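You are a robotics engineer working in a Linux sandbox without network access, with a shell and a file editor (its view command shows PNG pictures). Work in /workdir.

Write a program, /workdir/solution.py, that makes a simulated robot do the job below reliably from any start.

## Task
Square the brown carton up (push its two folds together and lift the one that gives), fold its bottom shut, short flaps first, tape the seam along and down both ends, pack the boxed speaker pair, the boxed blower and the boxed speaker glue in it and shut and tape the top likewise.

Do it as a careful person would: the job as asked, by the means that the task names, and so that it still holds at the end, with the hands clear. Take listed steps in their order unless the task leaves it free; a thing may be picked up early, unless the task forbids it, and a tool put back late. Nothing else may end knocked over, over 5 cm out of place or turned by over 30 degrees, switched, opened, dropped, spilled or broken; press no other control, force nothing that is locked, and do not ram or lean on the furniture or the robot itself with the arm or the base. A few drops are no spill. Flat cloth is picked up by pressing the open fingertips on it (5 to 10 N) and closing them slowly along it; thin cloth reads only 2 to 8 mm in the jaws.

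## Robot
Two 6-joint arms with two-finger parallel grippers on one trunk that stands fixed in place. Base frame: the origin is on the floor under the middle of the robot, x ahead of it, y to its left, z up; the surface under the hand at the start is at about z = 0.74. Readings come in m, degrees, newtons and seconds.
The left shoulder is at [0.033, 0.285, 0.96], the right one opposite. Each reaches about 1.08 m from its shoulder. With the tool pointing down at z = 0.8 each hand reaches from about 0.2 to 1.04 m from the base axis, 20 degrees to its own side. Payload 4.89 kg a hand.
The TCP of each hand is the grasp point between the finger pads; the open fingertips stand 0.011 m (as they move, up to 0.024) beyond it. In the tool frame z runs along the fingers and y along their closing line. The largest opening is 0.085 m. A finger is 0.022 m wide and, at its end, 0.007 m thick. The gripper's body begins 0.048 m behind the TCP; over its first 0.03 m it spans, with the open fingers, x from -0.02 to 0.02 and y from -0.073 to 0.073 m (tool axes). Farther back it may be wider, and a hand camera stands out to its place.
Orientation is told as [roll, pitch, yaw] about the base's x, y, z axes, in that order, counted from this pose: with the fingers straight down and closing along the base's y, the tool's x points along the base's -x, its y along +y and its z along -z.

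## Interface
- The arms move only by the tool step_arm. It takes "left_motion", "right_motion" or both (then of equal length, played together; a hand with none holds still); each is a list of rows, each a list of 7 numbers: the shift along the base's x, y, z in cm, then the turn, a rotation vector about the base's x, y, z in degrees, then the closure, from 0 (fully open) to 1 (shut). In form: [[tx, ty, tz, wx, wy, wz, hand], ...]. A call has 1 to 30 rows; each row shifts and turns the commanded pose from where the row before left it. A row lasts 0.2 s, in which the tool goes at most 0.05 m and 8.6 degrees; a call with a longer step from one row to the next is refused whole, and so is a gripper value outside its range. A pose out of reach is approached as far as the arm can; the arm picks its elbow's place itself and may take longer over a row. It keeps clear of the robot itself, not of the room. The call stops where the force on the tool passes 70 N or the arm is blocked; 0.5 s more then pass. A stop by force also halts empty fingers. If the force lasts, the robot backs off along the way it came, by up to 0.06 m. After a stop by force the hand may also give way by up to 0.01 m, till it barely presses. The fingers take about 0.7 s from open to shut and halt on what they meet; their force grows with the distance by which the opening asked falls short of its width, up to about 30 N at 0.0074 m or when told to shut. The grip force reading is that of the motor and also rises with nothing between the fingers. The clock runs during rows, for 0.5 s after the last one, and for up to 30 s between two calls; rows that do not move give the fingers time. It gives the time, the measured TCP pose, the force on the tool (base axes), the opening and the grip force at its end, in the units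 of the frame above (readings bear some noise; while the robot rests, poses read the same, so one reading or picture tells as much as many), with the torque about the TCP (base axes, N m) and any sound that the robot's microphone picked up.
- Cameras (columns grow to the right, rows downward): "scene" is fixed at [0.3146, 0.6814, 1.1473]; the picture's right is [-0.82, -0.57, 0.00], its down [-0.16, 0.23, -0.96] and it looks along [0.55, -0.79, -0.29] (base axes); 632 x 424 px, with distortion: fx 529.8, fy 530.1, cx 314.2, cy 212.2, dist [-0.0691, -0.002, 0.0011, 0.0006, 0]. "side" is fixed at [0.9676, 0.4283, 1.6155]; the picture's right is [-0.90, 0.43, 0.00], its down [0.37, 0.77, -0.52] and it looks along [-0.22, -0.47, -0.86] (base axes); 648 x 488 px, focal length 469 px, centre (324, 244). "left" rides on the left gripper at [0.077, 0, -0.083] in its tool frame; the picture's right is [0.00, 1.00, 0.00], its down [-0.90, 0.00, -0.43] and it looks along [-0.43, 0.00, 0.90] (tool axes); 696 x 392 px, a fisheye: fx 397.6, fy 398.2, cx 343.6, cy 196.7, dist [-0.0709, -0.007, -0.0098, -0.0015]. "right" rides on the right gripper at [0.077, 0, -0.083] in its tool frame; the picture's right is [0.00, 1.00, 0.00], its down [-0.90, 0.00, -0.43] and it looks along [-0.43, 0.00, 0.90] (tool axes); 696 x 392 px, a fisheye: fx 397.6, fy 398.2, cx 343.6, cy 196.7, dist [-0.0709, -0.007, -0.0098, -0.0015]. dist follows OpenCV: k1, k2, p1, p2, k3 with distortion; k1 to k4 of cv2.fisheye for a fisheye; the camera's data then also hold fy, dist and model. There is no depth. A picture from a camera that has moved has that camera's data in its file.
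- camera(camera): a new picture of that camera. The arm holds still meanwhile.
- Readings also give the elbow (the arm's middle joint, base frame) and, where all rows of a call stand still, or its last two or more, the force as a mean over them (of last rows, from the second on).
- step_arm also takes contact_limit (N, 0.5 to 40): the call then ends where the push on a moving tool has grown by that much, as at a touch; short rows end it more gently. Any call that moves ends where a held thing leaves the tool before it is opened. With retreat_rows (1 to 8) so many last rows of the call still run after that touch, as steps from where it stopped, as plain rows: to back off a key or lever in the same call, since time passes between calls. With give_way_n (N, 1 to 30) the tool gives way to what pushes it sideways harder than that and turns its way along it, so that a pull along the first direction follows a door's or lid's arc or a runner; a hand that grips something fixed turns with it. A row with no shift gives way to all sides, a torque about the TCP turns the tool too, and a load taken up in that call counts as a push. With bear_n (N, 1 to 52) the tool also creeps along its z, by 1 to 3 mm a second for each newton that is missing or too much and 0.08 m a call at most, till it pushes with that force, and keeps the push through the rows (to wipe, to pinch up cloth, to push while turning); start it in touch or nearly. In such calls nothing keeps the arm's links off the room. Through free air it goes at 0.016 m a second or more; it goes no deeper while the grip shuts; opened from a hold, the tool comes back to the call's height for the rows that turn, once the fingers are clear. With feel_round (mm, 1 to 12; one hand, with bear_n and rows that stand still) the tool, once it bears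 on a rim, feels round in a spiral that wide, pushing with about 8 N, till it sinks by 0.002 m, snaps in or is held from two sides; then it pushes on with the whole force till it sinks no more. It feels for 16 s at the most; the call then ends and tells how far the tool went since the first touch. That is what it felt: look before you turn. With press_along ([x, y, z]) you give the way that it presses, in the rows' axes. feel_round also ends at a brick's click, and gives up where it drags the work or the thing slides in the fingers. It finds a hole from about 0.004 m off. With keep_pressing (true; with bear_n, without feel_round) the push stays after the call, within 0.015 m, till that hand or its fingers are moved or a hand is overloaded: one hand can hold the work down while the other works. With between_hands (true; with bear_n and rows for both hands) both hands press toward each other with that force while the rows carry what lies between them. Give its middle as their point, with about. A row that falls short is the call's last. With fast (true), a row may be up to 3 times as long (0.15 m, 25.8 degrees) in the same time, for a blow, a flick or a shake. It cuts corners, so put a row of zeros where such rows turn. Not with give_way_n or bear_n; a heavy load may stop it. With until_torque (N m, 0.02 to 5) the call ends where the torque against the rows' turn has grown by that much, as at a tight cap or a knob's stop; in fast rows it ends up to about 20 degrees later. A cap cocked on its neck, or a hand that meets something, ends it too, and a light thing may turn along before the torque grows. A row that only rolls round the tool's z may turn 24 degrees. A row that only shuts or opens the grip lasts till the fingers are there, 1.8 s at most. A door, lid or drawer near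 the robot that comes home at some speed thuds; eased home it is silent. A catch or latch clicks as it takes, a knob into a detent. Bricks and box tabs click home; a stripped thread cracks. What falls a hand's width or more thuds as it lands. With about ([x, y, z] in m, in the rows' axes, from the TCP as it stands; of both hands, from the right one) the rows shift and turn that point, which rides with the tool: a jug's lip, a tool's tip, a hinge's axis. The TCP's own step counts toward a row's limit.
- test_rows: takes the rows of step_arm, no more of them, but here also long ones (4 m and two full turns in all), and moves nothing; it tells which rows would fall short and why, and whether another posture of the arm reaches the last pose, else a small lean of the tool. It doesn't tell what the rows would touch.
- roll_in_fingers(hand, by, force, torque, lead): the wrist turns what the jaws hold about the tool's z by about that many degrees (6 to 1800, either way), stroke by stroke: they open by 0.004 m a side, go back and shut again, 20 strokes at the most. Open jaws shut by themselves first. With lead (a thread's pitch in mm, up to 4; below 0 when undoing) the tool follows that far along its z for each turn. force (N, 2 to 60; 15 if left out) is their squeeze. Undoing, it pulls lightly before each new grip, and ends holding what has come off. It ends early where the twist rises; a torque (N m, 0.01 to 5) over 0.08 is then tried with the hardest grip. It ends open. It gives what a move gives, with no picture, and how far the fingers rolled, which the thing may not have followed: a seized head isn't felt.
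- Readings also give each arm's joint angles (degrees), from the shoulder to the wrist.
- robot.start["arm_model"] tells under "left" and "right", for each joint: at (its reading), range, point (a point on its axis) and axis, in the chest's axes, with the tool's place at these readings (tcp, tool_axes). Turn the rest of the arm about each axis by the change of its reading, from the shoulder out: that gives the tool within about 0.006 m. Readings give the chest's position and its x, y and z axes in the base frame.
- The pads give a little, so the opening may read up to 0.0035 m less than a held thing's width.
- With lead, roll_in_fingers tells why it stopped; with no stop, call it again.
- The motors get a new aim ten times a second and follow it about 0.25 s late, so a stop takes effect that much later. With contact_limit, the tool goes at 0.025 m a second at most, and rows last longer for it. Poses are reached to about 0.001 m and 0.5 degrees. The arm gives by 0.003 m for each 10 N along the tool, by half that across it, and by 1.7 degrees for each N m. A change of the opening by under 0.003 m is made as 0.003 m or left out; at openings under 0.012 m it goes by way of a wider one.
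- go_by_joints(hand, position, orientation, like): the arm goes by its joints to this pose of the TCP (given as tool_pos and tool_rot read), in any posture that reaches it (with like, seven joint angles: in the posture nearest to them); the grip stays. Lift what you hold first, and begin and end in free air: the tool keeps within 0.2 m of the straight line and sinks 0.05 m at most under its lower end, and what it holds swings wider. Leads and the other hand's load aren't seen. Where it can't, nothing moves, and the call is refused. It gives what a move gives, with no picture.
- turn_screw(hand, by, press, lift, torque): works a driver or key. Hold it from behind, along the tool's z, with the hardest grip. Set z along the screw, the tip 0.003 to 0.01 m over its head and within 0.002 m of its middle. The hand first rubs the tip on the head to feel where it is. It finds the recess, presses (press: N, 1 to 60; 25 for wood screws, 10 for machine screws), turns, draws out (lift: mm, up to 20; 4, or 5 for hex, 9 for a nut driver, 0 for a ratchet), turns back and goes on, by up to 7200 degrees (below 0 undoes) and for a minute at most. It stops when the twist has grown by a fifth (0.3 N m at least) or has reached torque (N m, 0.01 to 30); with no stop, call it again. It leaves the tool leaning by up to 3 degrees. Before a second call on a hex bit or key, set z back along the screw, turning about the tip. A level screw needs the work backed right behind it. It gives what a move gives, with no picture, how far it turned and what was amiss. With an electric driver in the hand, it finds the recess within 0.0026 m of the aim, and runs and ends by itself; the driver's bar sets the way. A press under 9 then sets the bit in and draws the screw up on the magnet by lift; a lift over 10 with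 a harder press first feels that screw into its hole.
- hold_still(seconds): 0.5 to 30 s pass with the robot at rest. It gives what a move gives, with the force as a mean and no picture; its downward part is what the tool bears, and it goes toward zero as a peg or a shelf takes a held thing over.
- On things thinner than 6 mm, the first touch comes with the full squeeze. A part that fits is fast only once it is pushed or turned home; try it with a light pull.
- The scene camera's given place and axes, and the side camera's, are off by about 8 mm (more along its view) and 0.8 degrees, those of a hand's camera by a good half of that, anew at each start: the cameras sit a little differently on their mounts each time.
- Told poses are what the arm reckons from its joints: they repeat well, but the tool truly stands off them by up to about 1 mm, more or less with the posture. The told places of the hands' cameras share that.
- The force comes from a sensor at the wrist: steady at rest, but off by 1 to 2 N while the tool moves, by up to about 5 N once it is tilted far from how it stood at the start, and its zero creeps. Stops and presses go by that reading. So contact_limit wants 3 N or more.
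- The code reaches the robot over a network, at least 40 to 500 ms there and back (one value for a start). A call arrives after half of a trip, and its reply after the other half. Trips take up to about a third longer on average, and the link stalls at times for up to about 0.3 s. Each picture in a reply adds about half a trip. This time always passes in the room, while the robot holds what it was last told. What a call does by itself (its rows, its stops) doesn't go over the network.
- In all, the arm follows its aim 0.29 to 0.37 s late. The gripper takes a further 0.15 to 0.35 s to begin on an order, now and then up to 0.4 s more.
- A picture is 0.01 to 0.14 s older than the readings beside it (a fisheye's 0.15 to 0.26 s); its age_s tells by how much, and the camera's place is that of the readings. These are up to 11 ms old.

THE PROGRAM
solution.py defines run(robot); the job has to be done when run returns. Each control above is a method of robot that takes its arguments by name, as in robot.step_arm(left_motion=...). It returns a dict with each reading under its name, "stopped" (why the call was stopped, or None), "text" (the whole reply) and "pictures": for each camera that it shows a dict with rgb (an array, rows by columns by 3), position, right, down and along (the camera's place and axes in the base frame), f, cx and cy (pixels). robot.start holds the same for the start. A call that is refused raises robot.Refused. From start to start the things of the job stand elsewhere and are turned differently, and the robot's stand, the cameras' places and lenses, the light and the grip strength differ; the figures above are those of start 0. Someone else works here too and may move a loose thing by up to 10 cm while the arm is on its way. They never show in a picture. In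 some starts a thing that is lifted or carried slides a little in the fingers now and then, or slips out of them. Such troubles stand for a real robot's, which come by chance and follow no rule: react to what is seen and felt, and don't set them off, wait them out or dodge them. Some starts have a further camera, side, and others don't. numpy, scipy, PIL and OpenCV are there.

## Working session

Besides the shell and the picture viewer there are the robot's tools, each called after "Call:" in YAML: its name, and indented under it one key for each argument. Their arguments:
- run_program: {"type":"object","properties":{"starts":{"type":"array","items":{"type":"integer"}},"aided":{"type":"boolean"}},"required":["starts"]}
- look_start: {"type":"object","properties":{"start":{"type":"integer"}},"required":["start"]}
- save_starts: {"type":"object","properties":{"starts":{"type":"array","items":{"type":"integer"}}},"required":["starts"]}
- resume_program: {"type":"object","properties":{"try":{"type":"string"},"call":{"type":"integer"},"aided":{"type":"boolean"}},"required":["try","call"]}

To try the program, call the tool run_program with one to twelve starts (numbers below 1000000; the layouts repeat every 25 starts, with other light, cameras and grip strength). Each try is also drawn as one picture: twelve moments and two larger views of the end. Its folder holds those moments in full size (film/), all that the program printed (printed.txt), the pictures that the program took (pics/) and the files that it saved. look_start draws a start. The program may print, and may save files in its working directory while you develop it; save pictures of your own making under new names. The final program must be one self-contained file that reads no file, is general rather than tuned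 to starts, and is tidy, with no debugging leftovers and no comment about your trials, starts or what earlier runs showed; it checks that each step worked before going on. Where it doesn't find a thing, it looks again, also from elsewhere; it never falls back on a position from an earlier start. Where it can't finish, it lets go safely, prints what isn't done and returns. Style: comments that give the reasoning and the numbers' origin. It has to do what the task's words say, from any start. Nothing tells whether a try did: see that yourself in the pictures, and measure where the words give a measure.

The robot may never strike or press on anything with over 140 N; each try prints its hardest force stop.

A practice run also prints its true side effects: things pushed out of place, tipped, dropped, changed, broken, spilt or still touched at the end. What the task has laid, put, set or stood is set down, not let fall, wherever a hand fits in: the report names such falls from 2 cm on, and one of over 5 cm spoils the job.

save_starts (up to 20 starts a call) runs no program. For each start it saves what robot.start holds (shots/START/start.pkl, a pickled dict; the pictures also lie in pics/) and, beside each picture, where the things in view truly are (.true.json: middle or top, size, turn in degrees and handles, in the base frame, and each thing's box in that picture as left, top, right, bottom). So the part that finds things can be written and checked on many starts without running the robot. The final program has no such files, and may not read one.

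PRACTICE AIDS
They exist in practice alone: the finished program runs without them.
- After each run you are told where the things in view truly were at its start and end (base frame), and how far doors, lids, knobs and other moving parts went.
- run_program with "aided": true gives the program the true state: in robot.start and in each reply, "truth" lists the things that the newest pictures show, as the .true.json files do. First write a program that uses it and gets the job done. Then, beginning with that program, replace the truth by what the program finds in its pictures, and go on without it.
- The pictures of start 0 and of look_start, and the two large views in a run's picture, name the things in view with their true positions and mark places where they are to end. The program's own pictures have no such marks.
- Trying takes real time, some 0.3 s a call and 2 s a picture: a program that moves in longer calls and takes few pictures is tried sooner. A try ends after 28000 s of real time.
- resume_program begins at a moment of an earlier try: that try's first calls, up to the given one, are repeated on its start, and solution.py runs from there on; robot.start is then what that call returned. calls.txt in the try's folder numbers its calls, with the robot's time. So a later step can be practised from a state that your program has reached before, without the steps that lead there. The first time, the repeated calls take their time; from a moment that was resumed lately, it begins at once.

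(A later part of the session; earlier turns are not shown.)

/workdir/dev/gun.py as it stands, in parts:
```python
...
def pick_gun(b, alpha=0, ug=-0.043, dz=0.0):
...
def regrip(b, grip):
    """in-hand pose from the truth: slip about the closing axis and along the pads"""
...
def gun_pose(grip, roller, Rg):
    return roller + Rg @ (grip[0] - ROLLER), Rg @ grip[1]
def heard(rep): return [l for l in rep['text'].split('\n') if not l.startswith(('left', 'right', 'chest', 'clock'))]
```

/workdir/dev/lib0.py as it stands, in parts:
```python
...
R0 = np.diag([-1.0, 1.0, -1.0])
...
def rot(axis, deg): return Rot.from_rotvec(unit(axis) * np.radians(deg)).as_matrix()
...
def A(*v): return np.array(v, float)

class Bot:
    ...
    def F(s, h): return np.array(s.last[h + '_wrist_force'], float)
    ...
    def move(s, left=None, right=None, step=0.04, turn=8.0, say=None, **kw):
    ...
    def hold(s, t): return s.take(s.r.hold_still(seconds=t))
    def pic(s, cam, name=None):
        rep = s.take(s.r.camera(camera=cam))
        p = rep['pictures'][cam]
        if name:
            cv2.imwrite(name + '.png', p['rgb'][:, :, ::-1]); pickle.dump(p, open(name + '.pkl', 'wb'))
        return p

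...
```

View /workdir/tmp/a.png

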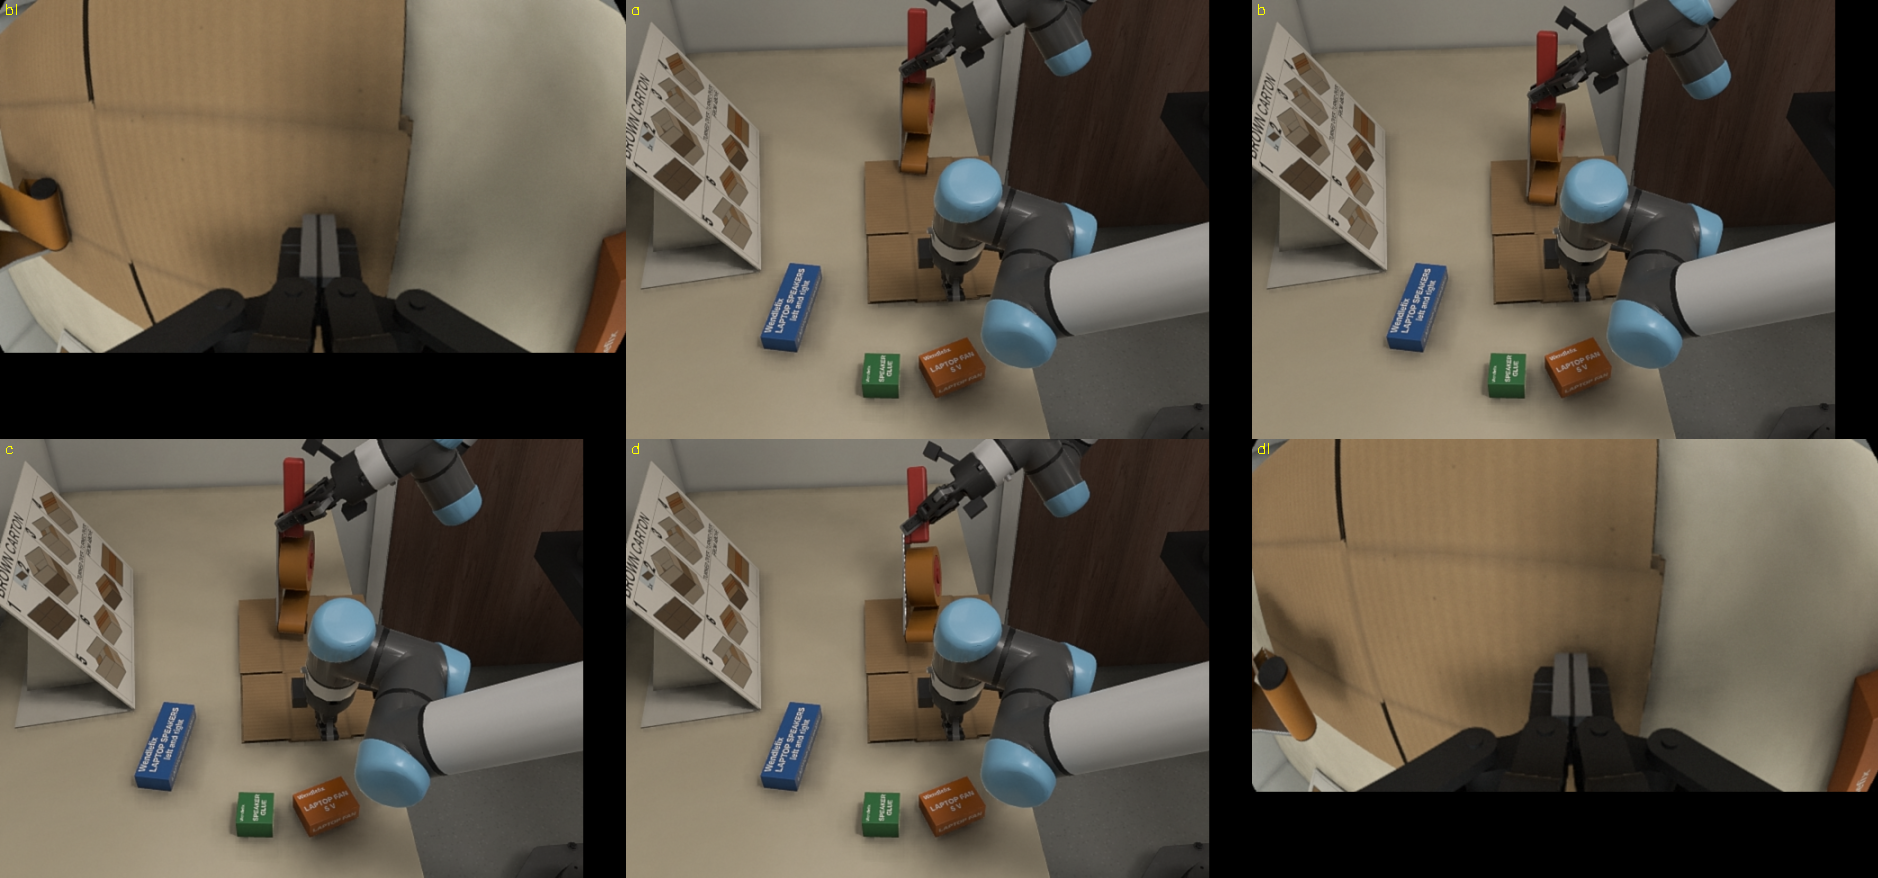

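```bash
cd /workdir; ls; ls dev runs; cat dev/lib0.py; cat dev/gun.py; cat dev/e5.py
```

```text
dev
pics
runs
shots
solution.py
start0
tmp
dev:
cam.py
e1.py
e2.py
e3.py
e4.py
e5.py
gun.py
kin.py
l.py
lib0.py
sheet.py

runs:
003_start1
004_start24
005_start24
006_start24
007_start24
008_start24
009_start24
010_start24
011_start24
012_start24
013_start24
import numpy as np, cv2, pickle, json, math
from scipy.spatial.transform import Rotation as Rot, Slerp

R0 = np.diag([-1.0, 1.0, -1.0])
def rpy_to_R(r): return Rot.from_euler('xyz', r, degrees=True).as_matrix() @ R0
def R_to_rpy(R): return Rot.from_matrix(R @ R0).as_euler('xyz', degrees=True)
def unit(v):
    v = np.asarray(v, float); return v / np.linalg.norm(v)
def rot(axis, deg): return Rot.from_rotvec(unit(axis) * np.radians(deg)).as_matrix()
def tool_R(z, y=None, x=None):
    z = unit(z)
    if y is not None:
        y = np.asarray(y, float); y = unit(y - z * (y @ z)); x = np.cross(y, z)
    else:
        x = np.asarray(x, float); x = unit(x - z * (x @ z)); y = np.cross(z, x)
    return np.column_stack([x, y, z])
def A(*v): return np.array(v, float)

class Bot:
    def __init__(s, robot):
        s.r = robot; s.last = robot.start; s.truth = {}
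        s.grip = {h: float(np.clip(1 - s.last[h + '_width'] / 0.085, 0, 1)) for h in ('left', 'right')}
        for h in s.grip:
            if s.last[h + '_grasp_force'] > 10: s.grip[h] = 1.0
        s.take(robot.start)
        s.cmd = {}
        for h in s.grip: s.sync(h)
    def sync(s, h): s.cmd[h] = (s.pos(h), s.R(h))
    def P(s, h): return s.cmd[h][0].copy()
    def take(s, rep):
        if 'left_tool_pos' in rep: s.last = rep
        t = rep.get('truth')
        if t:
            for th in (t['things'] if isinstance(t, dict) else t): s.truth[th['name']] = th
        return rep
    def pos(s, h): return np.array(s.last[h + '_tool_pos'], float)
    def R(s, h): return rpy_to_R(s.last[h + '_tool_rot'])
    def F(s, h): return np.array(s.last[h + '_wrist_force'], float)
    def rows(s, h, wps, step, turn):
        (p, R), g = s.cmd[h], s.grip[h]
        out = []
        for wp in wps:
            p1 = p if wp[0] is None else np.asarray(wp[0], float)
            R1 = R if len(wp) < 2 or wp[1] is None else wp[1]
            g = g if len(wp) < 3 or wp[2] is None else wp[2]
            rv = Rot.from_matrix(R1 @ R.T).as_rotvec(degrees=True)
            n = max(1, math.ceil(np.linalg.norm(p1 - p) / step - 1e-6), math.ceil(np.linalg.norm(rv) / turn - 1e-6))
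            if len(wp) > 3: n = max(n, wp[3])
            out += [list((p1 - p) * 100 / n) + list(rv / n) + [g]] * n
            p, R = p1, R1
        return out
    def move(s, left=None, right=None, step=0.04, turn=8.0, say=None, **kw):
        rows = {h: s.rows(h, w, step, turn) for h, w in (('left', left), ('right', right)) if w}
        n = max(len(r) for r in rows.values())
        for h, r in rows.items(): r += [[0.0] * 6 + [r[-1][6]]] * (n - len(r))
        for i in range(0, n, 30):
            rep = s.take(s.r.step_arm(**{h + '_motion': [[float(x) for x in row] for row in r[i:i + 30]] for h, r in rows.items()}, **kw))
            for h, r in rows.items():
                s.grip[h] = r[min(n, i + 30) - 1][6]
                p, R = s.cmd[h]
                for row in r[i:i + 30]:
                    p = p + np.array(row[:3]) / 100; R = Rot.from_rotvec(row[3:6], degrees=True).as_matrix() @ R
                s.cmd[h] = (p, R)
                if rep['stopped'] or kw.get('bear_n') or kw.get('give_way_n'): s.sync(h)
                elif np.linalg.norm(p - s.pos(h)) > 0.025:
                    print('SHORT', h, p.round(3), s.pos(h)); s.sync(h)
            if rep['stopped']: break
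        if say is not None:
            print(say, 't=%.1f' % rep['clock'], 'stopped:', (rep['stopped'] or '')[:70], ' | '.join('%s p=%s r=%s F=%s w=%.4f g=%.0f' % (h, rep[h + '_tool_pos'], rep[h + '_tool_rot'], rep[h + '_wrist_force'], rep[h + '_width'], rep[h + '_grasp_force']) for h in rows))
        return rep
    def hold(s, t): return s.take(s.r.hold_still(seconds=t))
    def pic(s, cam, name=None):
        rep = s.take(s.r.camera(camera=cam))
        p = rep['pictures'][cam]
        if name:
            cv2.imwrite(name + '.png', p['rgb'][:, :, ::-1]); pickle.dump(p, open(name + '.pkl', 'wb'))
        return p

CAM_T = A(0.077, 0, -0.083)
CAM_AX = np.array([[0, 1, 0], [-0.9028, 0, -0.4301], [-0.4301, 0, 0.9028]]).T   # right, down, along in tool axes
def look_pose(eye, target, right):
    al = unit(np.asarray(target) - eye); r = np.asarray(right, float); r = unit(r - al * (r @ al))
    R = np.column_stack([r, np.cross(al, r), al]) @ CAM_AX.T
    R = Rot.from_matrix(R).as_matrix()
    return np.asarray(eye) - R @ CAM_T, R

X, Y, Z = np.eye(3)
def state(b, tag='', cams=('side',), name=None):
    for c in cams: b.pic(c, (name + '_' + c) if name else None)
    T = b.truth
    def n(k): return '%6.1f' % T['brown carton ' + k]['now'] if 'brown carton ' + k in T else '   ?'
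    c = T['brown carton']
    print('%-10s t=%.1f c=%s yaw=%s tilt=%s | wall%s | bot l,r,f,b:%s%s%s%s | top:%s%s%s%s' % (tag, b.last['clock'], c['centre'], c['yaw'], c['tilt'],
          n('left wall'), *[n(s + ' ' + e + ' flap') for e in ('bottom', 'top') for s in ('left', 'right', 'front', 'back')]))

ROLLER = A(0.1415, -0.0505, 0.0)
def pick_gun(b, alpha=0, ug=-0.043, dz=0.0):
    g = b.truth['red tape gun']; c = A(*g['centre']); Rg = rot(Z, g['yaw'])
    Rl = rot(Y, -alpha) @ R0; pl = A(ug, -0.0175, dz)       # tool in the gun's frame
    p, R = c + Rg @ pl, Rg @ Rl
    b.move(right=[(A(*b.P('right')[:2], 0.95), None), (p - 0.10 * R[:, 2] - 0.01 * Rg[:, 0], R, 0.5), (p, R)])
    b.move(right=[(None, None, 1.0, 6)], say='grip')
    b.move(right=[(p + 0.03 * Z, R)], step=0.005)
    b.move(right=[(p + 0.2 * Z, R)], say='lift')
    print(b.truth['red tape gun'])
    return regrip(b, (pl, Rl))
def regrip(b, grip):
    """in-hand pose from the truth: slip about the closing axis and along the pads"""
    g = b.truth['red tape gun']; R = b.R('right'); p = b.pos('right')
    v = R[:, 1] * np.sign(grip[1][1, 1])
    d = A(*g['centre']) - A(*g['handles'][0]); u = unit(d - v * (d @ v))
    Rg = np.column_stack([u, v, np.cross(u, v)])
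    pl = Rg.T @ (p - A(*g['centre'])); Rl = Rg.T @ R
    print('in hand', pl.round(4), R_to_rpy(Rl).round(1))
    pl[1] = -0.0175
    return pl, Rl
def gun_pose(grip, roller, Rg):
    return roller + Rg @ (grip[0] - ROLLER), Rg @ grip[1]
def heard(rep): return [l for l in rep['text'].split('\n') if not l.startswith(('left', 'right', 'chest', 'clock'))]
def run(robot):
    b = Bot(robot)
    grip = pick_gun(b)
    def G(lean): return rot(X, -lean) @ np.column_stack([-Z, -Y, -X])      # lean > 0: handle toward +y (ahead)
    def go(pt, lean, **kw):
        rep = b.move(right=[gun_pose(grip, A(*pt), G(lean))], **kw)
        rep2 = b.hold(0.5)
        g = b.truth['red tape gun']
        print(np.round(pt, 3), lean, 'F', b.F('right'), 'T', rep2['right_wrist_torque'], 'w', rep['right_width'], g['centre'], g['tilt'], (rep['stopped'] or '')[:20], heard(rep), heard(rep2))
    Rl = rot(X, -20) @ R0
    b.move(left=[(A(0.70, -0.07, 0.83), Rl, 1.0)])
    b.move(left=[(A(0.70, -0.07, 0.775), Rl, 1.0)])
    b.move(left=[(A(0.70, -0.07, 0.766), Rl, 1.0)], step=0.003, say='pin')
    go((0.72, -0.39, 0.90), 0)
    grip = regrip(b, grip)
    go((0.72, -0.39, 0.775), 0)
    for z in (0.765, 0.763, 0.761, 0.759): go((0.72, -0.39, z), 0, step=0.002)
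    b.pic('side', 'a')
    for y in (-0.38, -0.37, -0.35, -0.32, -0.30): go((0.72, y, z), 0, step=0.004)
    b.pic('side', 'b'); b.pic('left', 'bl')
    for zz in (0.01, 0.03): go((0.72, -0.30, z + zz), 0, step=0.004)
    b.pic('side', 'c')
    for l in (-15, -30): go((0.72, -0.30, z + 0.04), l, step=0.004, turn=3)
    for y in (-0.28, -0.26, -0.24): go((0.72, y, z + 0.04), -30, step=0.004)
    b.pic('side', 'd'); b.pic('left', 'dl')
```

```bash
cd /workdir; cat dev/e3.py; cat dev/kin.py; cat dev/cam.py; cat dev/sheet.py; ls shots/24 shots/24/pics; cat shots/24/pics/*side*.true.json
```

```text
def square(b, amaxs=(80, 92, 100)):
    def ang(): return b.truth['brown carton left wall']['now']
    def st(tag):
        c = b.truth['brown carton']
        print('%-6s a=%.1f c=%s FL=%s FR=%s L=%s R=%s' % (tag, ang(), c['centre'][1:], b.F('left')[1:], b.F('right')[1:], b.pos('left')[1:], b.pos('right')[1:]))
    c = b.truth['brown carton']['centre']; cx = c[0]; yl = c[1] + 0.11; yr = yl - 0.37
    RL = RL0 = rot(Z, -90) @ R0; RR = rot(Z, 90) @ R0
    tL = tR = A(-0.011, 0, 0.0245)
    h = 0.741
    b.move(left=[(A(cx, yl + 0.006, 0.80) - RL @ tL, RL, 1.0), (A(cx, yl + 0.006, h + .003) - RL @ tL,), (A(cx, yl + 0.005, h) - RL @ tL, None, None, 3)],
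           right=[(A(cx, yr - 0.006, 0.80) - RR @ tR, RR, 1.0), (A(cx, yr - 0.006, h + .003) - RR @ tR,), (A(cx, yr - 0.005, h) - RR @ tR, None, None, 3)])
    st('down')
    for i in range(14):
        f = (b.F('left')[1] - b.F('right')[1]) / 2
        if f > 37: break
        d = min(0.004, (40 - f) / 5000)
        b.move(left=[(b.P('left') - d * Y,)], right=[(b.P('right') + d * Y,)], step=0.002); st('push')
    for i in range(4):
        b.move(right=[(b.P('right') + 0.005 * Z,)], step=0.002); st('lift')
    if ang() < 4: return
    def arc(a):
        d = 0.005 + 0.012 * min(1, a / 60)
        a = np.radians(a)
        return A(cx, yl - 0.22 - 0.15 * np.cos(a) - 0.003 * np.sin(a) + 0.002, 0.743 + 0.15 * np.sin(a) - 0.003 * np.cos(a) - 0.006) - RR @ tR
    b.move(left=[(A(cx, yl - 0.002, h) - RL @ tL, None, None, 4)], right=[(arc(18), None, None, 4)]); st('relax')
    b.move(right=[(arc(a),) for a in (25, 32, 39, 46, 53, 60)], step=0.01); st('arc60')
    RL = rot(X, -35) @ RL0
    b.move(left=[(A(cx, yl - 0.005, 0.754) - RL @ tL, RL)], step=0.01, turn=4); st('lean')
    a0 = 60
    for amax in amaxs:
        b.move(right=[(arc(a),) for a in np.linspace(a0, amax, 8)], step=0.01); st('arc%d' % amax)
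        b.hold(1); st('hold')
        b.move(right=[(arc(a),) for a in np.linspace(amax, amax - 10, 3)], step=0.01); st('back10')
        a0 = amax - 20
        b.move(right=[(arc(a),) for a in np.linspace(amax - 10, a0, 3)], step=0.01); st('back20')
    b.move(right=[(arc(a),) for a in np.linspace(a0, 40, 8)], step=0.01); st('back')
    b.move(right=[(b.P('right') + A(0, -0.06, 0.08),)], left=[(b.P('left') + A(0, 0.04, 0.06),)], step=0.02)
    state(b, 'released', ('side',), 's3')
def run(robot):
    b = Bot(robot)
    b.move(left=[(A(0.7, -0.04, 0.85), rot(Z, -90) @ R0, 1.0)], right=[(A(0.7, -0.43, 0.85), rot(Z, 90) @ R0, 1.0)])
    square(b)

class Kin:
    """Forward and closed-form inverse kinematics of a UR-type arm, from robot.start['arm_model']."""
    def __init__(s, start, h):
        m = start['arm_model'][h]; idx = [0, 1, 3, 4, 5, 6]
        c = np.array(start['chest position'])
        s.at = np.array(m['at'])[idx]; s.rng = np.array(m['range'])[idx]
        s.pt = np.array(m['point'])[idx] + c; s.ax = np.array([unit(a) for a in np.array(m['axis'])[idx]])
        s.tcp = np.array(m['tcp']) + c; s.Rt = np.array(m['tool_axes']).T
    def fk(s, q, full=False):
        R = np.eye(3); t = np.zeros(3); pts = []; axs = []
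        for i in range(6):
            pts.append(R @ s.pt[i] + t); axs.append(R @ s.ax[i])
            Ri = rot(s.ax[i], q[i] - s.at[i])
            t = R @ (s.pt[i] - Ri @ s.pt[i]) + t; R = R @ Ri
        p = R @ s.tcp + t
        return (p, R @ s.Rt, np.array(pts), np.array(axs)) if full else (p, R @ s.Rt)
    def ik(s, p, R, q0, iters=40):
        q = np.array(q0, float)
        for _ in range(iters):
            p1, R1, pts, axs = s.fk(q, True)
            e = np.r_[p - p1, 0.3 * Rot.from_matrix(R @ R1.T).as_rotvec()]
            if np.linalg.norm(e) < 2e-4: return q, True
            J = np.vstack([np.cross(axs, p1 - pts).T, 0.3 * axs.T])
            dq = np.degrees(np.linalg.solve(J.T @ J + 1e-5 * np.eye(6), J.T @ e))
            q = np.clip(q + dq * min(1, 20 / np.abs(dq).max()), s.rng[:, 0], s.rng[:, 1])
        return q, False
def q6(rep, h): return np.array(rep[h + '_joint angles'])[[0, 1, 3, 4, 5, 6]]

class Cam:
    def __init__(s, p):
        s.rgb = p['rgb']; s.o = np.array(p['position'], float)
        s.M = Rot.from_matrix(np.column_stack([p['right'], p['down'], p['along']])).as_matrix()
        s.f = np.array([p['f'], p.get('fy', p['f'])]); s.c = np.array([p['cx'], p['cy']])
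        s.model = p.get('model'); s.d = np.array(p.get('dist', [0] * 5), float)
        s.K = np.array([[s.f[0], 0, s.c[0]], [0, s.f[1], s.c[1]], [0, 0, 1]])
    def px(s, P):
        P = np.asarray(P, float); Q = (P - s.o) @ s.M
        if s.model == 'fisheye':
            r = np.hypot(Q[..., 0], Q[..., 1]) + 1e-12; t = np.arctan2(r, Q[..., 2]); t2 = np.minimum(t * t, 1.6)
            k = t * (1 + t2 * (s.d[0] + t2 * (s.d[1] + t2 * (s.d[2] + t2 * s.d[3])))) / r
            return Q[..., :2] * k[..., None] * s.f + s.c
        zz = np.maximum(Q[..., 2], 1e-3); x = Q[..., 0] / zz; y = Q[..., 1] / zz; r2 = np.minimum(x * x + y * y, 1.5)
        k = 1 + r2 * (s.d[0] + r2 * (s.d[1] + r2 * s.d[4]))
        return np.stack([x * k + 2 * s.d[2] * x * y + s.d[3] * (r2 + 2 * x * x), y * k + s.d[2] * (r2 + 2 * y * y) + 2 * s.d[3] * x * y], -1) * s.f + s.c
    def ray(s, uv):
        uv = np.asarray(uv, float); sh = uv.shape[:-1]; uv = uv.reshape(-1, 1, 2)
        n = cv2.fisheye.undistortPoints(uv, s.K, s.d[:4]) if s.model == 'fisheye' else cv2.undistortPoints(uv, s.K, s.d)
        d = np.c_[n.reshape(-1, 2), np.ones(len(n))] @ s.M.T
        return (d / np.linalg.norm(d, axis=1)[:, None]).reshape(sh + (3,))
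    def on_plane(s, uv, p0, n):
        d = s.ray(uv); return s.o + d * (((np.asarray(p0) - s.o) @ n) / (d @ n))[..., None]
    def plan(s, o, u, v, w, h, res):
        """The picture laid onto the plane o + i*res*u + j*res*v."""
        i, j = np.meshgrid(np.arange(w), np.arange(h))
        q = s.px(o + res * (i[..., None] * u + j[..., None] * v)).astype(np.float32)
        return cv2.remap(s.rgb, q[..., 0], q[..., 1], cv2.INTER_CUBIC)
import sys, cv2, numpy as np
# usage: sheet.py out cols scale files...
out, cols, sc = sys.argv[1], int(sys.argv[2]), float(sys.argv[3])
ims = [cv2.imread(f) for f in sys.argv[4:]]
h = max(i.shape[0] for i in ims); w = max(i.shape[1] for i in ims)
r = []
for f, i in zip(sys.argv[4:], ims):
    c = np.zeros((h, w, 3), np.uint8); c[:i.shape[0], :i.shape[1]] = i
    c = cv2.resize(c, None, fx=sc, fy=sc, interpolation=cv2.INTER_CUBIC if sc > 1 else cv2.INTER_AREA)
    cv2.putText(c, f.split('/')[-1][:-4], (4, 14), 0, 0.5, (0, 255, 255), 1); r.append(c)
while len(r) % cols: r.append(np.zeros_like(r[0]))
cv2.imwrite(out, np.vstack([np.hstack(r[i:i + cols]) for i in range(0, len(r), cols)]))
shots/24:
pics
start.pkl

shots/24/pics:
000_left.json
000_left.png
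000_left.true.json
000_right.json
000_right.png
000_right.true.json
000_scene.json
000_scene.png
000_scene.true.json
000_side.json
000_side.png
000_side.true.json
{"time_s": 0.0, "things": [{"name": "brown carton", "centre": [0.704, -0.16, 0.742], "size": [0.22, 0.101, 0.004], "yaw": -90.0, "tilt": 0, "foot_top_z": [0.74, 0.743], "box": [321, 330, 393, 338]}, {"name": "boxed speaker pair", "centre": [0.946, -0.048, 0.755], "size": [0.15, 0.052, 0.03], "yaw": -102.0, "tilt": 0, "foot_top_z": [0.74, 0.77], "box": [149, 292, 218, 392]}, {"name": "brown carton inside", "top": [0.659, -0.16, 0.818], "size": [0.208, 0.138], "yaw": -90.0}, {"name": "boxed blower", "centre": [0.713, 0.082, 0.755], "size": [0.078, 0.056, 0.03], "yaw": -160.0, "tilt": 0, "foot_top_z": [0.74, 0.77], "box": [325, 375, 400, 443]}, {"name": "boxed speaker glue", "centre": [0.812, 0.091, 0.758], "size": [0.05, 0.05, 0.036], "yaw": -96.0, "tilt": 0, "foot_top_z": [0.74, 0.776], "box": [262, 392, 305, 443]}, {"name": "brown carton right bottom flap", "centre": [0.619, -0.345, 0.744], "handles": [[0.589, -0.321, 0.744]], "moves": "turns", "axis": [0.0, 1.0, -0.03], "pivot": [0.657, -0.345, 0.744], "now": -0.0, "shut_open": [90.0, 0.0]}, {"name": "brown carton back bottom flap", "centre": [0.615, -0.31, 0.751], "handles": [[0.586, -0.346, 0.751]], "moves": "turns", "axis": [0.0, -1.0, 0.0], "pivot": [0.654, -0.31, 0.751], "now": 0.0, "shut_open": [90.0, 0.0], "box": [362, 173, 425, 256]}, {"name": "brown carton back wall", "centre": [0.704, -0.31, 0.751], "moves": "turns", "axis": [-1.0, 0.0, 0.0], "pivot": [0.704, -0.42, 0.749], "now": 178.0, "shut_open": [90.0, 0.0], "box": [306, 173, 379, 260]}, {"name": "brown carton back top flap", "centre": [0.793, -0.31, 0.751], "handles": [[0.823, -0.31, 0.751]], "moves":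 "turns", "axis": [0.0, 1.0, 0.0], "pivot": [0.755, -0.31, 0.751], "now": 0.0, "shut_open": [90.0, 0.0], "box": [265, 177, 314, 262]}, {"name": "red tape gun", "centre": [0.818, -0.589, 0.769], "size": [0.307, 0.125, 0.058], "yaw": 13.0, "tilt": 0, "foot_top_z": [0.74, 0.798], "handles": [[0.731, -0.627, 0.769]], "box": [187, 95, 342, 151]}, {"name": "brown carton front bottom flap", "centre": [0.615, -0.16, 0.742], "handles": [[0.585, -0.124, 0.742]], "moves": "turns", "axis": [0.0, 1.0, 0.0], "pivot": [0.653, -0.16, 0.742], "now": 0.0, "shut_open": [90.0, 0.0], "box": [379, 253, 444, 331]}, {"name": "brown carton left bottom flap", "centre": [0.619, -0.125, 0.748], "handles": [[0.589, -0.149, 0.749]], "moves": "turns", "axis": [0.0, -1.0, 0.03], "pivot": [0.657, -0.125, 0.748], "now": 0.0, "shut_open": [90.0, 0.0], "box": [376, 255, 442, 330]}, {"name": "brown carton left wall", "centre": [0.704, -0.125, 0.748], "moves": "turns", "axis": [-1.0, 0.0, 0.0], "pivot": [0.704, -0.2, 0.749], "now": 2.0, "shut_open": [90.0, 0.0], "box": [317, 256, 390, 335]}, {"name": "brown carton front top flap", "centre": [0.793, -0.16, 0.742], "handles": [[0.823, -0.16, 0.742]], "moves": "turns", "axis": [0.0, -1.0, 0.0], "pivot": [0.755, -0.16, 0.742], "now": 0.0, "shut_open": [90.0, 0.0], "box": [267, 259, 321, 339]}, {"name": "brown carton left top flap", "centre": [0.789, -0.125, 0.748], "handles": [[0.819, -0.125, 0.748]], "moves": "turns", "axis": [0.0, 1.0, -0.03], "pivot": [0.751, -0.125, 0.748], "now": 0.0, "shut_open": [90.0, 0.0], "box": [269, 260, 325, 337]}]}
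```

```bash
cd /workdir; ls runs/013_start24 runs/013_start24/* | head -60; python dev/sheet.py tmp/a.png 2 1 shots/24/pics/000_side.png shots/24/pics/000_scene.png shots/24/pics/000_left.png shots/24/pics/000_right.png
```

```text
runs/013_start24/a.pkl
runs/013_start24/a.png
runs/013_start24/b.pkl
runs/013_start24/b.png
runs/013_start24/bl.pkl
runs/013_start24/bl.png
runs/013_start24/c.pkl
runs/013_start24/c.png
runs/013_start24/calls.txt
runs/013_start24/d.pkl
runs/013_start24/d.png
runs/013_start24/dl.pkl
runs/013_start24/dl.png
runs/013_start24/film.png
runs/013_start24/printed.txt
runs/013_start24/solution.py

runs/013_start24:
a.pkl
a.png
b.pkl
b.png
bl.pkl
bl.png
c.pkl
c.png
calls.txt
d.pkl
d.png
dl.pkl
dl.png
film
film.png
pics
printed.txt
solution.py

runs/013_start24/film:
00_0s.png
01_5s.png
02_12s.png
03_19s.png
04_25s.png
05_30s.png
06_42s.png
07_48s.png
08_55s.png
09_61s.png
10_67s.png
11_70s.png

runs/013_start24/pics:
000_left.json
000_left.png
000_right.json
000_right.png
000_scene.json
000_scene.png
000_side.json
000_side.png
```

View /workdir/tmp/a.png

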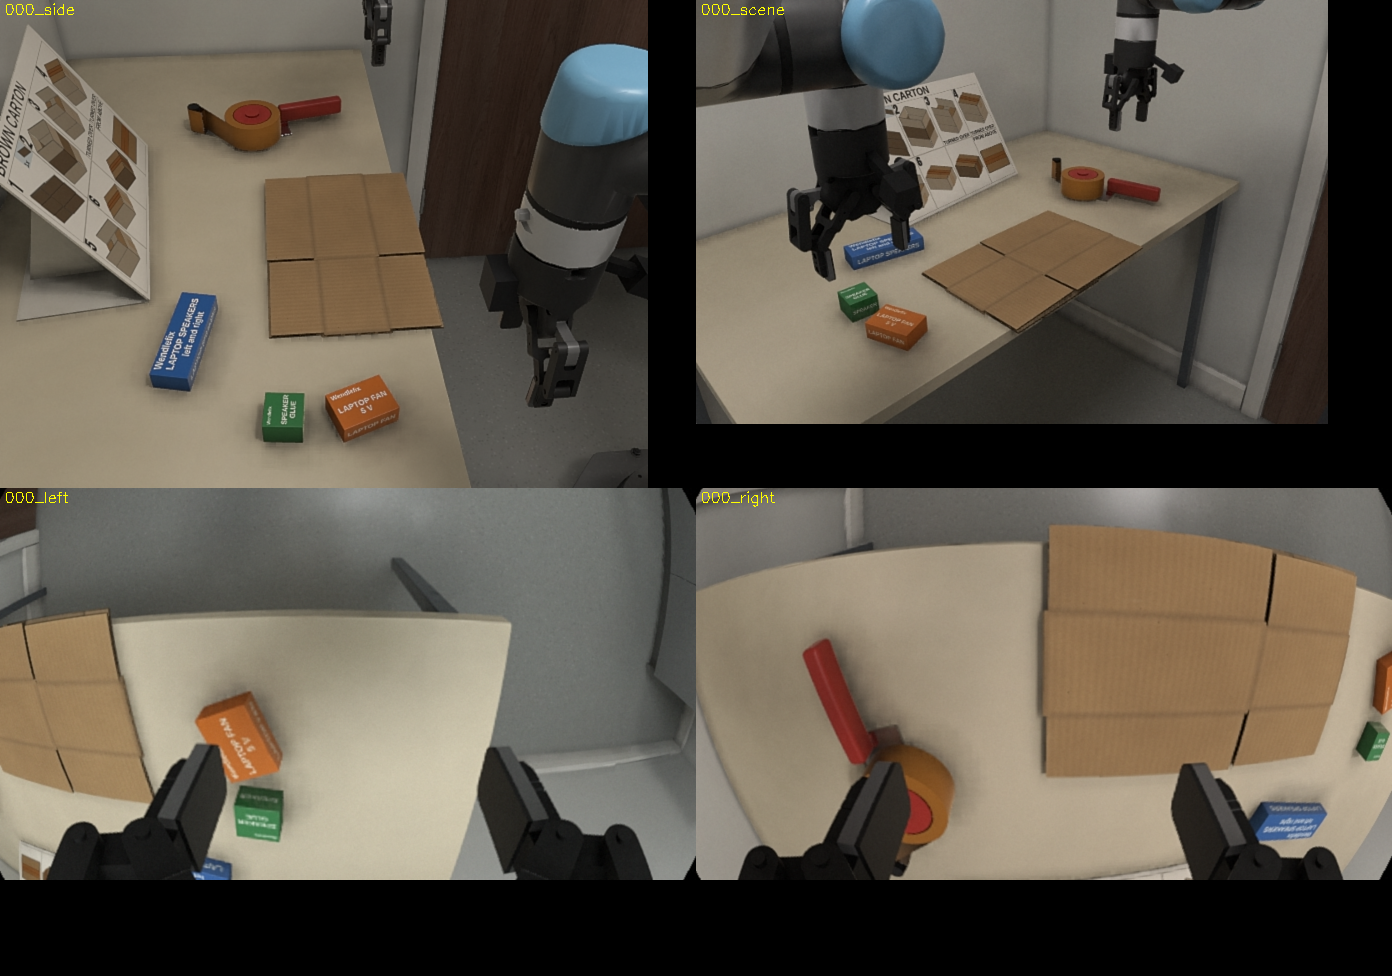

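```bash
cd /workdir; ls tmp; for r in runs/0*; do echo $r: $(ls $r/*.png | xargs -n1 basename | tr '\n' ' '); done; cat runs/013_start24/printed.txt | cut -c1-250
```

```text
a.png
b.png
scene_0.png
scene_18.png
scene_9.png
side_0.png
side_18.png
side_9.png
runs/003_start1: card.png film.png gun_top.png gun_top2.png gun_top3.png gun_top4.png
runs/004_start24: film.png held.png held2.png v0.png v1.png v2.png v3.png v4.png v5.png
runs/005_start24: film.png s0_scene.png s0_side.png s1_side.png s2_scene.png s2_side.png s_10_side.png s_20_side.png s_40_side.png s_60_side.png s_90_side.png
runs/006_start24: film.png s1_side.png s2_side.png s3_side.png
runs/007_start24: film.png s_side.png
runs/008_start24: film.png s2_side.png s3_side.png
runs/009_start24: film.png x0.png x1.png y0.png y1.png
runs/010_start24: film.png s3_side.png
runs/011_start24: film.png s3_side.png
runs/012_start24: a.png b.png bl.png c.png d.png dl.png film.png held.png
runs/013_start24: a.png b.png bl.png c.png d.png dl.png film.png
grip t=5.4 stopped:  right p=[0.7798, -0.6161, 0.7687] r=[-0.1, 0.0, 12.9] F=[0.0, 0.3, 0.5] w=0.0221 g=27
lift t=9.1 stopped:  right p=[0.7793, -0.6165, 0.9682] r=[-0.1, 0.4, 12.9] F=[-0.3, -0.1, -4.3] w=0.0221 g=27
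{'name': 'red tape gun', 'centre': [0.824, -0.588, 0.942], 'size': [0.307, 0.125, 0.058], 'yaw': 13.0, 'tilt': 35, 'foot_top_z': [0.83, 1.054], 'handles': [[0.753, -0.622, 0.996]]}
in hand [-0.0559 -0.0178 -0.0073] [ -0.  -34.7   0. ]
pin t=14.0 stopped:  left p=[0.6996, -0.07, 0.7708] r=[-20.0, -0.3, -0.1] F=[-2.4, 1.6, 9.9] w=0.0000 g=21
[ 0.72 -0.39  0.9 ] 0 F [-2.1 -0.6 -5.6] T [-0.01, -0.39, 0.03] w 0.0221 [0.721, -0.446, 1.028] 89  [] []
in hand [-0.0562 -0.0173 -0.0068] [ -0.  -34.3   0. ]
[ 0.72  -0.39   0.775] 0 F [-1.5 -0.3 -5. ] T [0.0, -0.28, -0.01] w 0.0221 [0.72, -0.445, 0.904] 89  [] []
[ 0.72  -0.39   0.765] 0 F [-1.7 -1.1  4.9] T [0.3, -0.38, -0.05] w 0.0221 [0.721, -0.445, 0.898] 89  [] []
[ 0.72  -0.39   0.763] 0 F [-2.  -1.6  8.6] T [0.44, -0.41, -0.01] w 0.0221 [0.72, -0.445, 0.898] 89  [] []
[ 0.72  -0.39   0.761] 0 F [-1.3 -2.4 10.5] T [0.68, -0.48, 0.04] w 0.0221 [0.72, -0.444, 0.897] 89  [] []
[ 0.72  -0.39   0.759] 0 F [-1.9 -3.  14. ] T [0.72, -0.43, 0.05] w 0.0221 [0.72, -0.444, 0.896] 89  [] []
[ 0.72  -0.38   0.759] 0 F [-1.8 -2.7 13.2] T [0.76, -0.64, 0.02] w 0.0221 [0.72, -0.433, 0.896] 89  [] []
[ 0.72  -0.37   0.759] 0 F [-1.3 -2.1 13.1] T [0.72, -0.67, -0.08] w 0.0221 [0.72, -0.424, 0.896] 89  [] []
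[ 0.72  -0.35   0.759] 0 F [-1.5 -3.  13.3] T [0.75, -0.7, 0.01] w 0.0221 [0.72, -0.404, 0.896] 89  [] []
[ 0.72  -0.32   0.759] 0 F [-1.6 -2.  13.2] T [0.76, -0.69, -0.06] w 0.0221 [0.721, -0.373, 0.896] 89  [] []
[ 0.72  -0.3    0.759] 0 F [-2.1 -2.9 12.6] T [0.8, -0.69, 0.04] w 0.0221 [0.721, -0.353, 0.896] 89  [] []
[ 0.72  -0.3    0.769] 0 F [-2.1 -0.6 -3.8] T [0.17, -0.42, 0.04] w 0.0221 [0.72, -0.354, 0.898] 88  [] []
[ 0.72  -0.3    0.789] 0 F [-2.  -0.4 -5.9] T [-0.03, -0.42, -0.04] w 0.0221 [0.72, -0.354, 0.917] 88  [] []
[ 0.72  -0.3    0.799] -15 F [-0.5  0.1 -5. ] T [-0.14, -0.21, -0.09] w 0.0221 [0.72, -0.388, 0.912] 85  [] []
[ 0.72  -0.3    0.799] -30 F [-1.1 -0.5 -5.2] T [-0.15, -0.28, -0.05] w 0.0221 [0.72, -0.419, 0.888] 81  [] []
[ 0.72  -0.28   0.799] -30 F [-1.1 -0.9 -5.6] T [-0.1, -0.33, 0.0] w 0.0221 [0.721, -0.399, 0.888] 81  [] []
[ 0.72  -0.26   0.799] -30 F [-1.2 -0.8 -5.5] T [-0.12, -0.34, -0.01] w 0.0221 [0.72, -0.379, 0.888] 81  [] []
[ 0.72  -0.24   0.799] -30 F [-1.3 -1.  -5.4] T [-0.1, -0.33, 0.01] w 0.0221 [0.72, -0.359, 0.888] 81  [] []
```

```bash
cd /workdir; python dev/sheet.py tmp/a.png 2 1.0 runs/004_start24/v[0-5].png
```

```text
(no output)
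```

View /workdir/tmp/a.png

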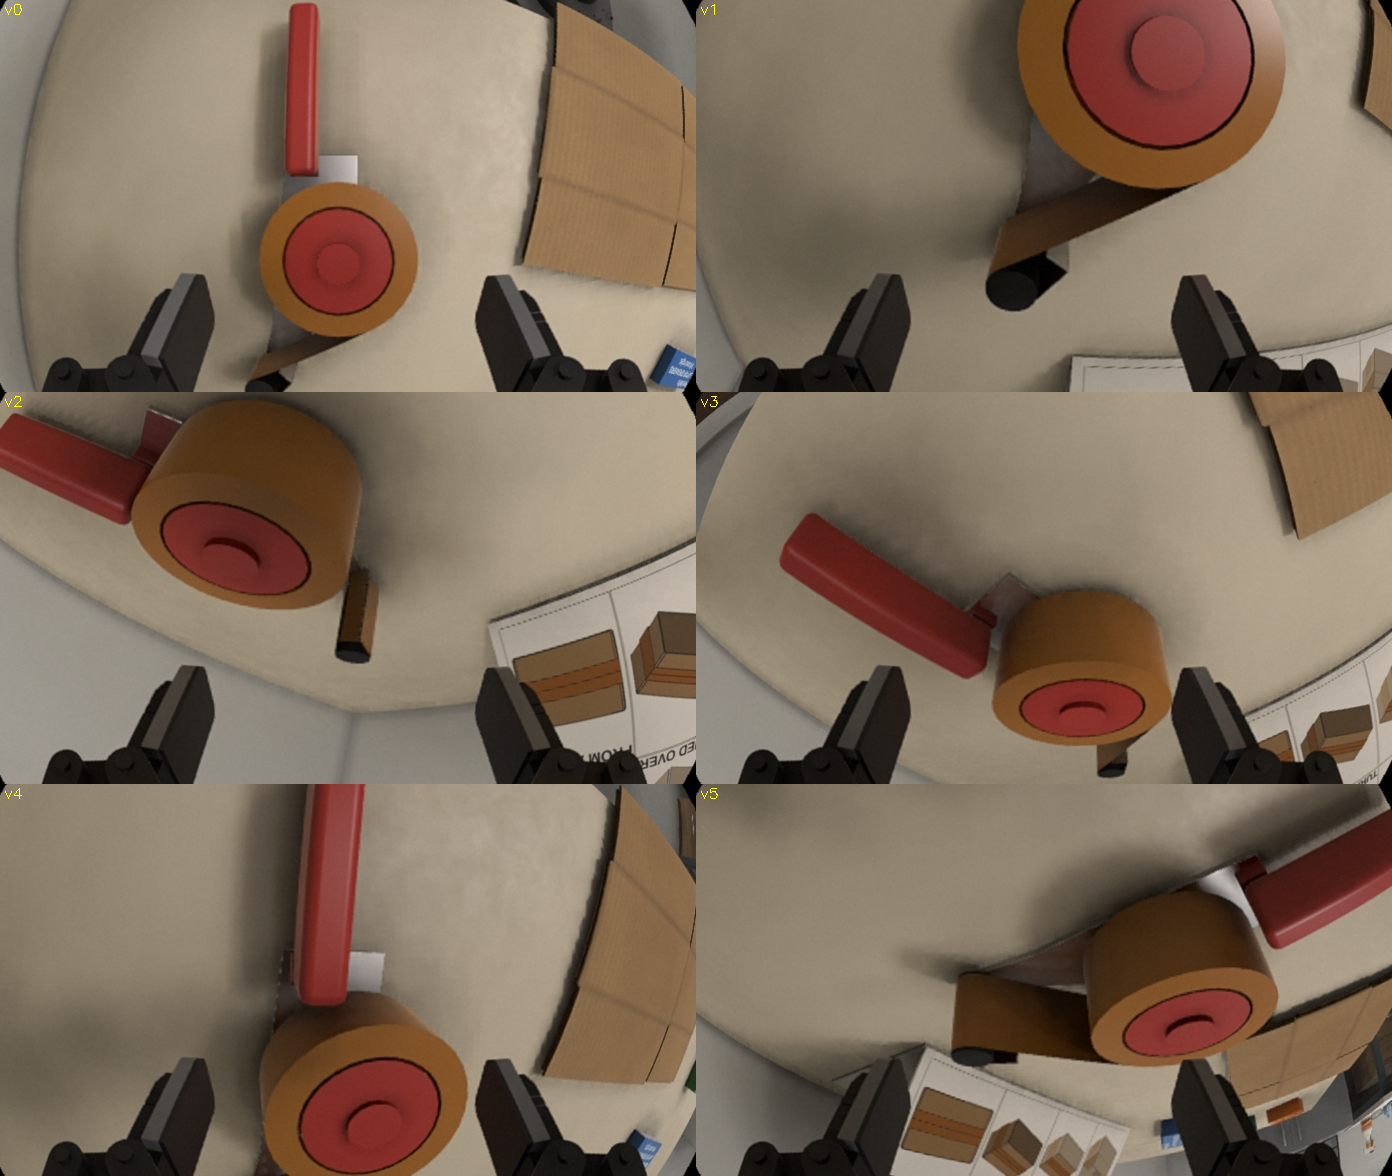

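View /workdir/runs/003_start1/card.png

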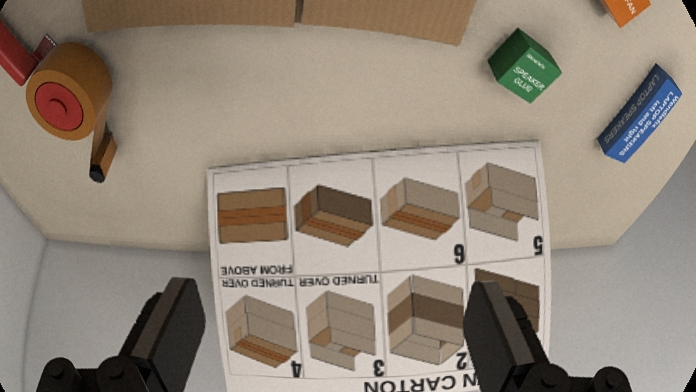

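```bash
cd /workdir/dev; cat > e6.py <<'EOF'
def run(robot):
    b = Bot(robot)
    grip = pick_gun(b)
    def G(lean): return rot(Y, -lean) @ np.column_stack([-Z, X, -Y])      # lean > 0: handle toward -x (ahead)
    names = set(b.truth)
    def go(pt, lean, **kw):
        rep = b.move(right=[gun_pose(grip, A(*pt), G(lean))], **kw)
        rep2 = b.hold(0.5)
        print(np.round(pt, 3), lean, 'F', b.F('right'), 'T', rep2['right_wrist_torque'], (rep['stopped'] or '')[:20], heard(rep), heard(rep2), set(b.truth) - names)
    Rl = rot(X, -30) @ rot(Z, -90) @ R0
    b.move(left=[(A(0.79, -0.06, 0.83), Rl, 1.0)])
    b.move(left=[(A(0.79, -0.06, 0.775), Rl, 1.0)])
    b.move(left=[(A(0.79, -0.06, 0.764), Rl, 1.0)], step=0.003, say='pin')
    y = -0.125
    go((0.72, y, 0.90), 0)
    grip = regrip(b, grip)
    for k, lean in enumerate((0, 25, -25)):
        go((0.71, y, 0.79), lean)
        go((0.71, y, 0.77), lean)
        go((0.71, y, 0.759), lean, step=0.002)
        b.hold(1.0)
        for x in (0.69, 0.66, 0.63): go((x, y, 0.759), lean, step=0.005)
        go((0.62, y, 0.79), lean, step=0.005)
        b.pic('side', 'a%d' % k); b.pic('scene', 's%d' % k)
        go((0.62, y, 0.81), lean, step=0.005)
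EOF
cat lib0.py kin.py cam.py gun.py e6.py > ../solution.py
```

```text
(no output)
```

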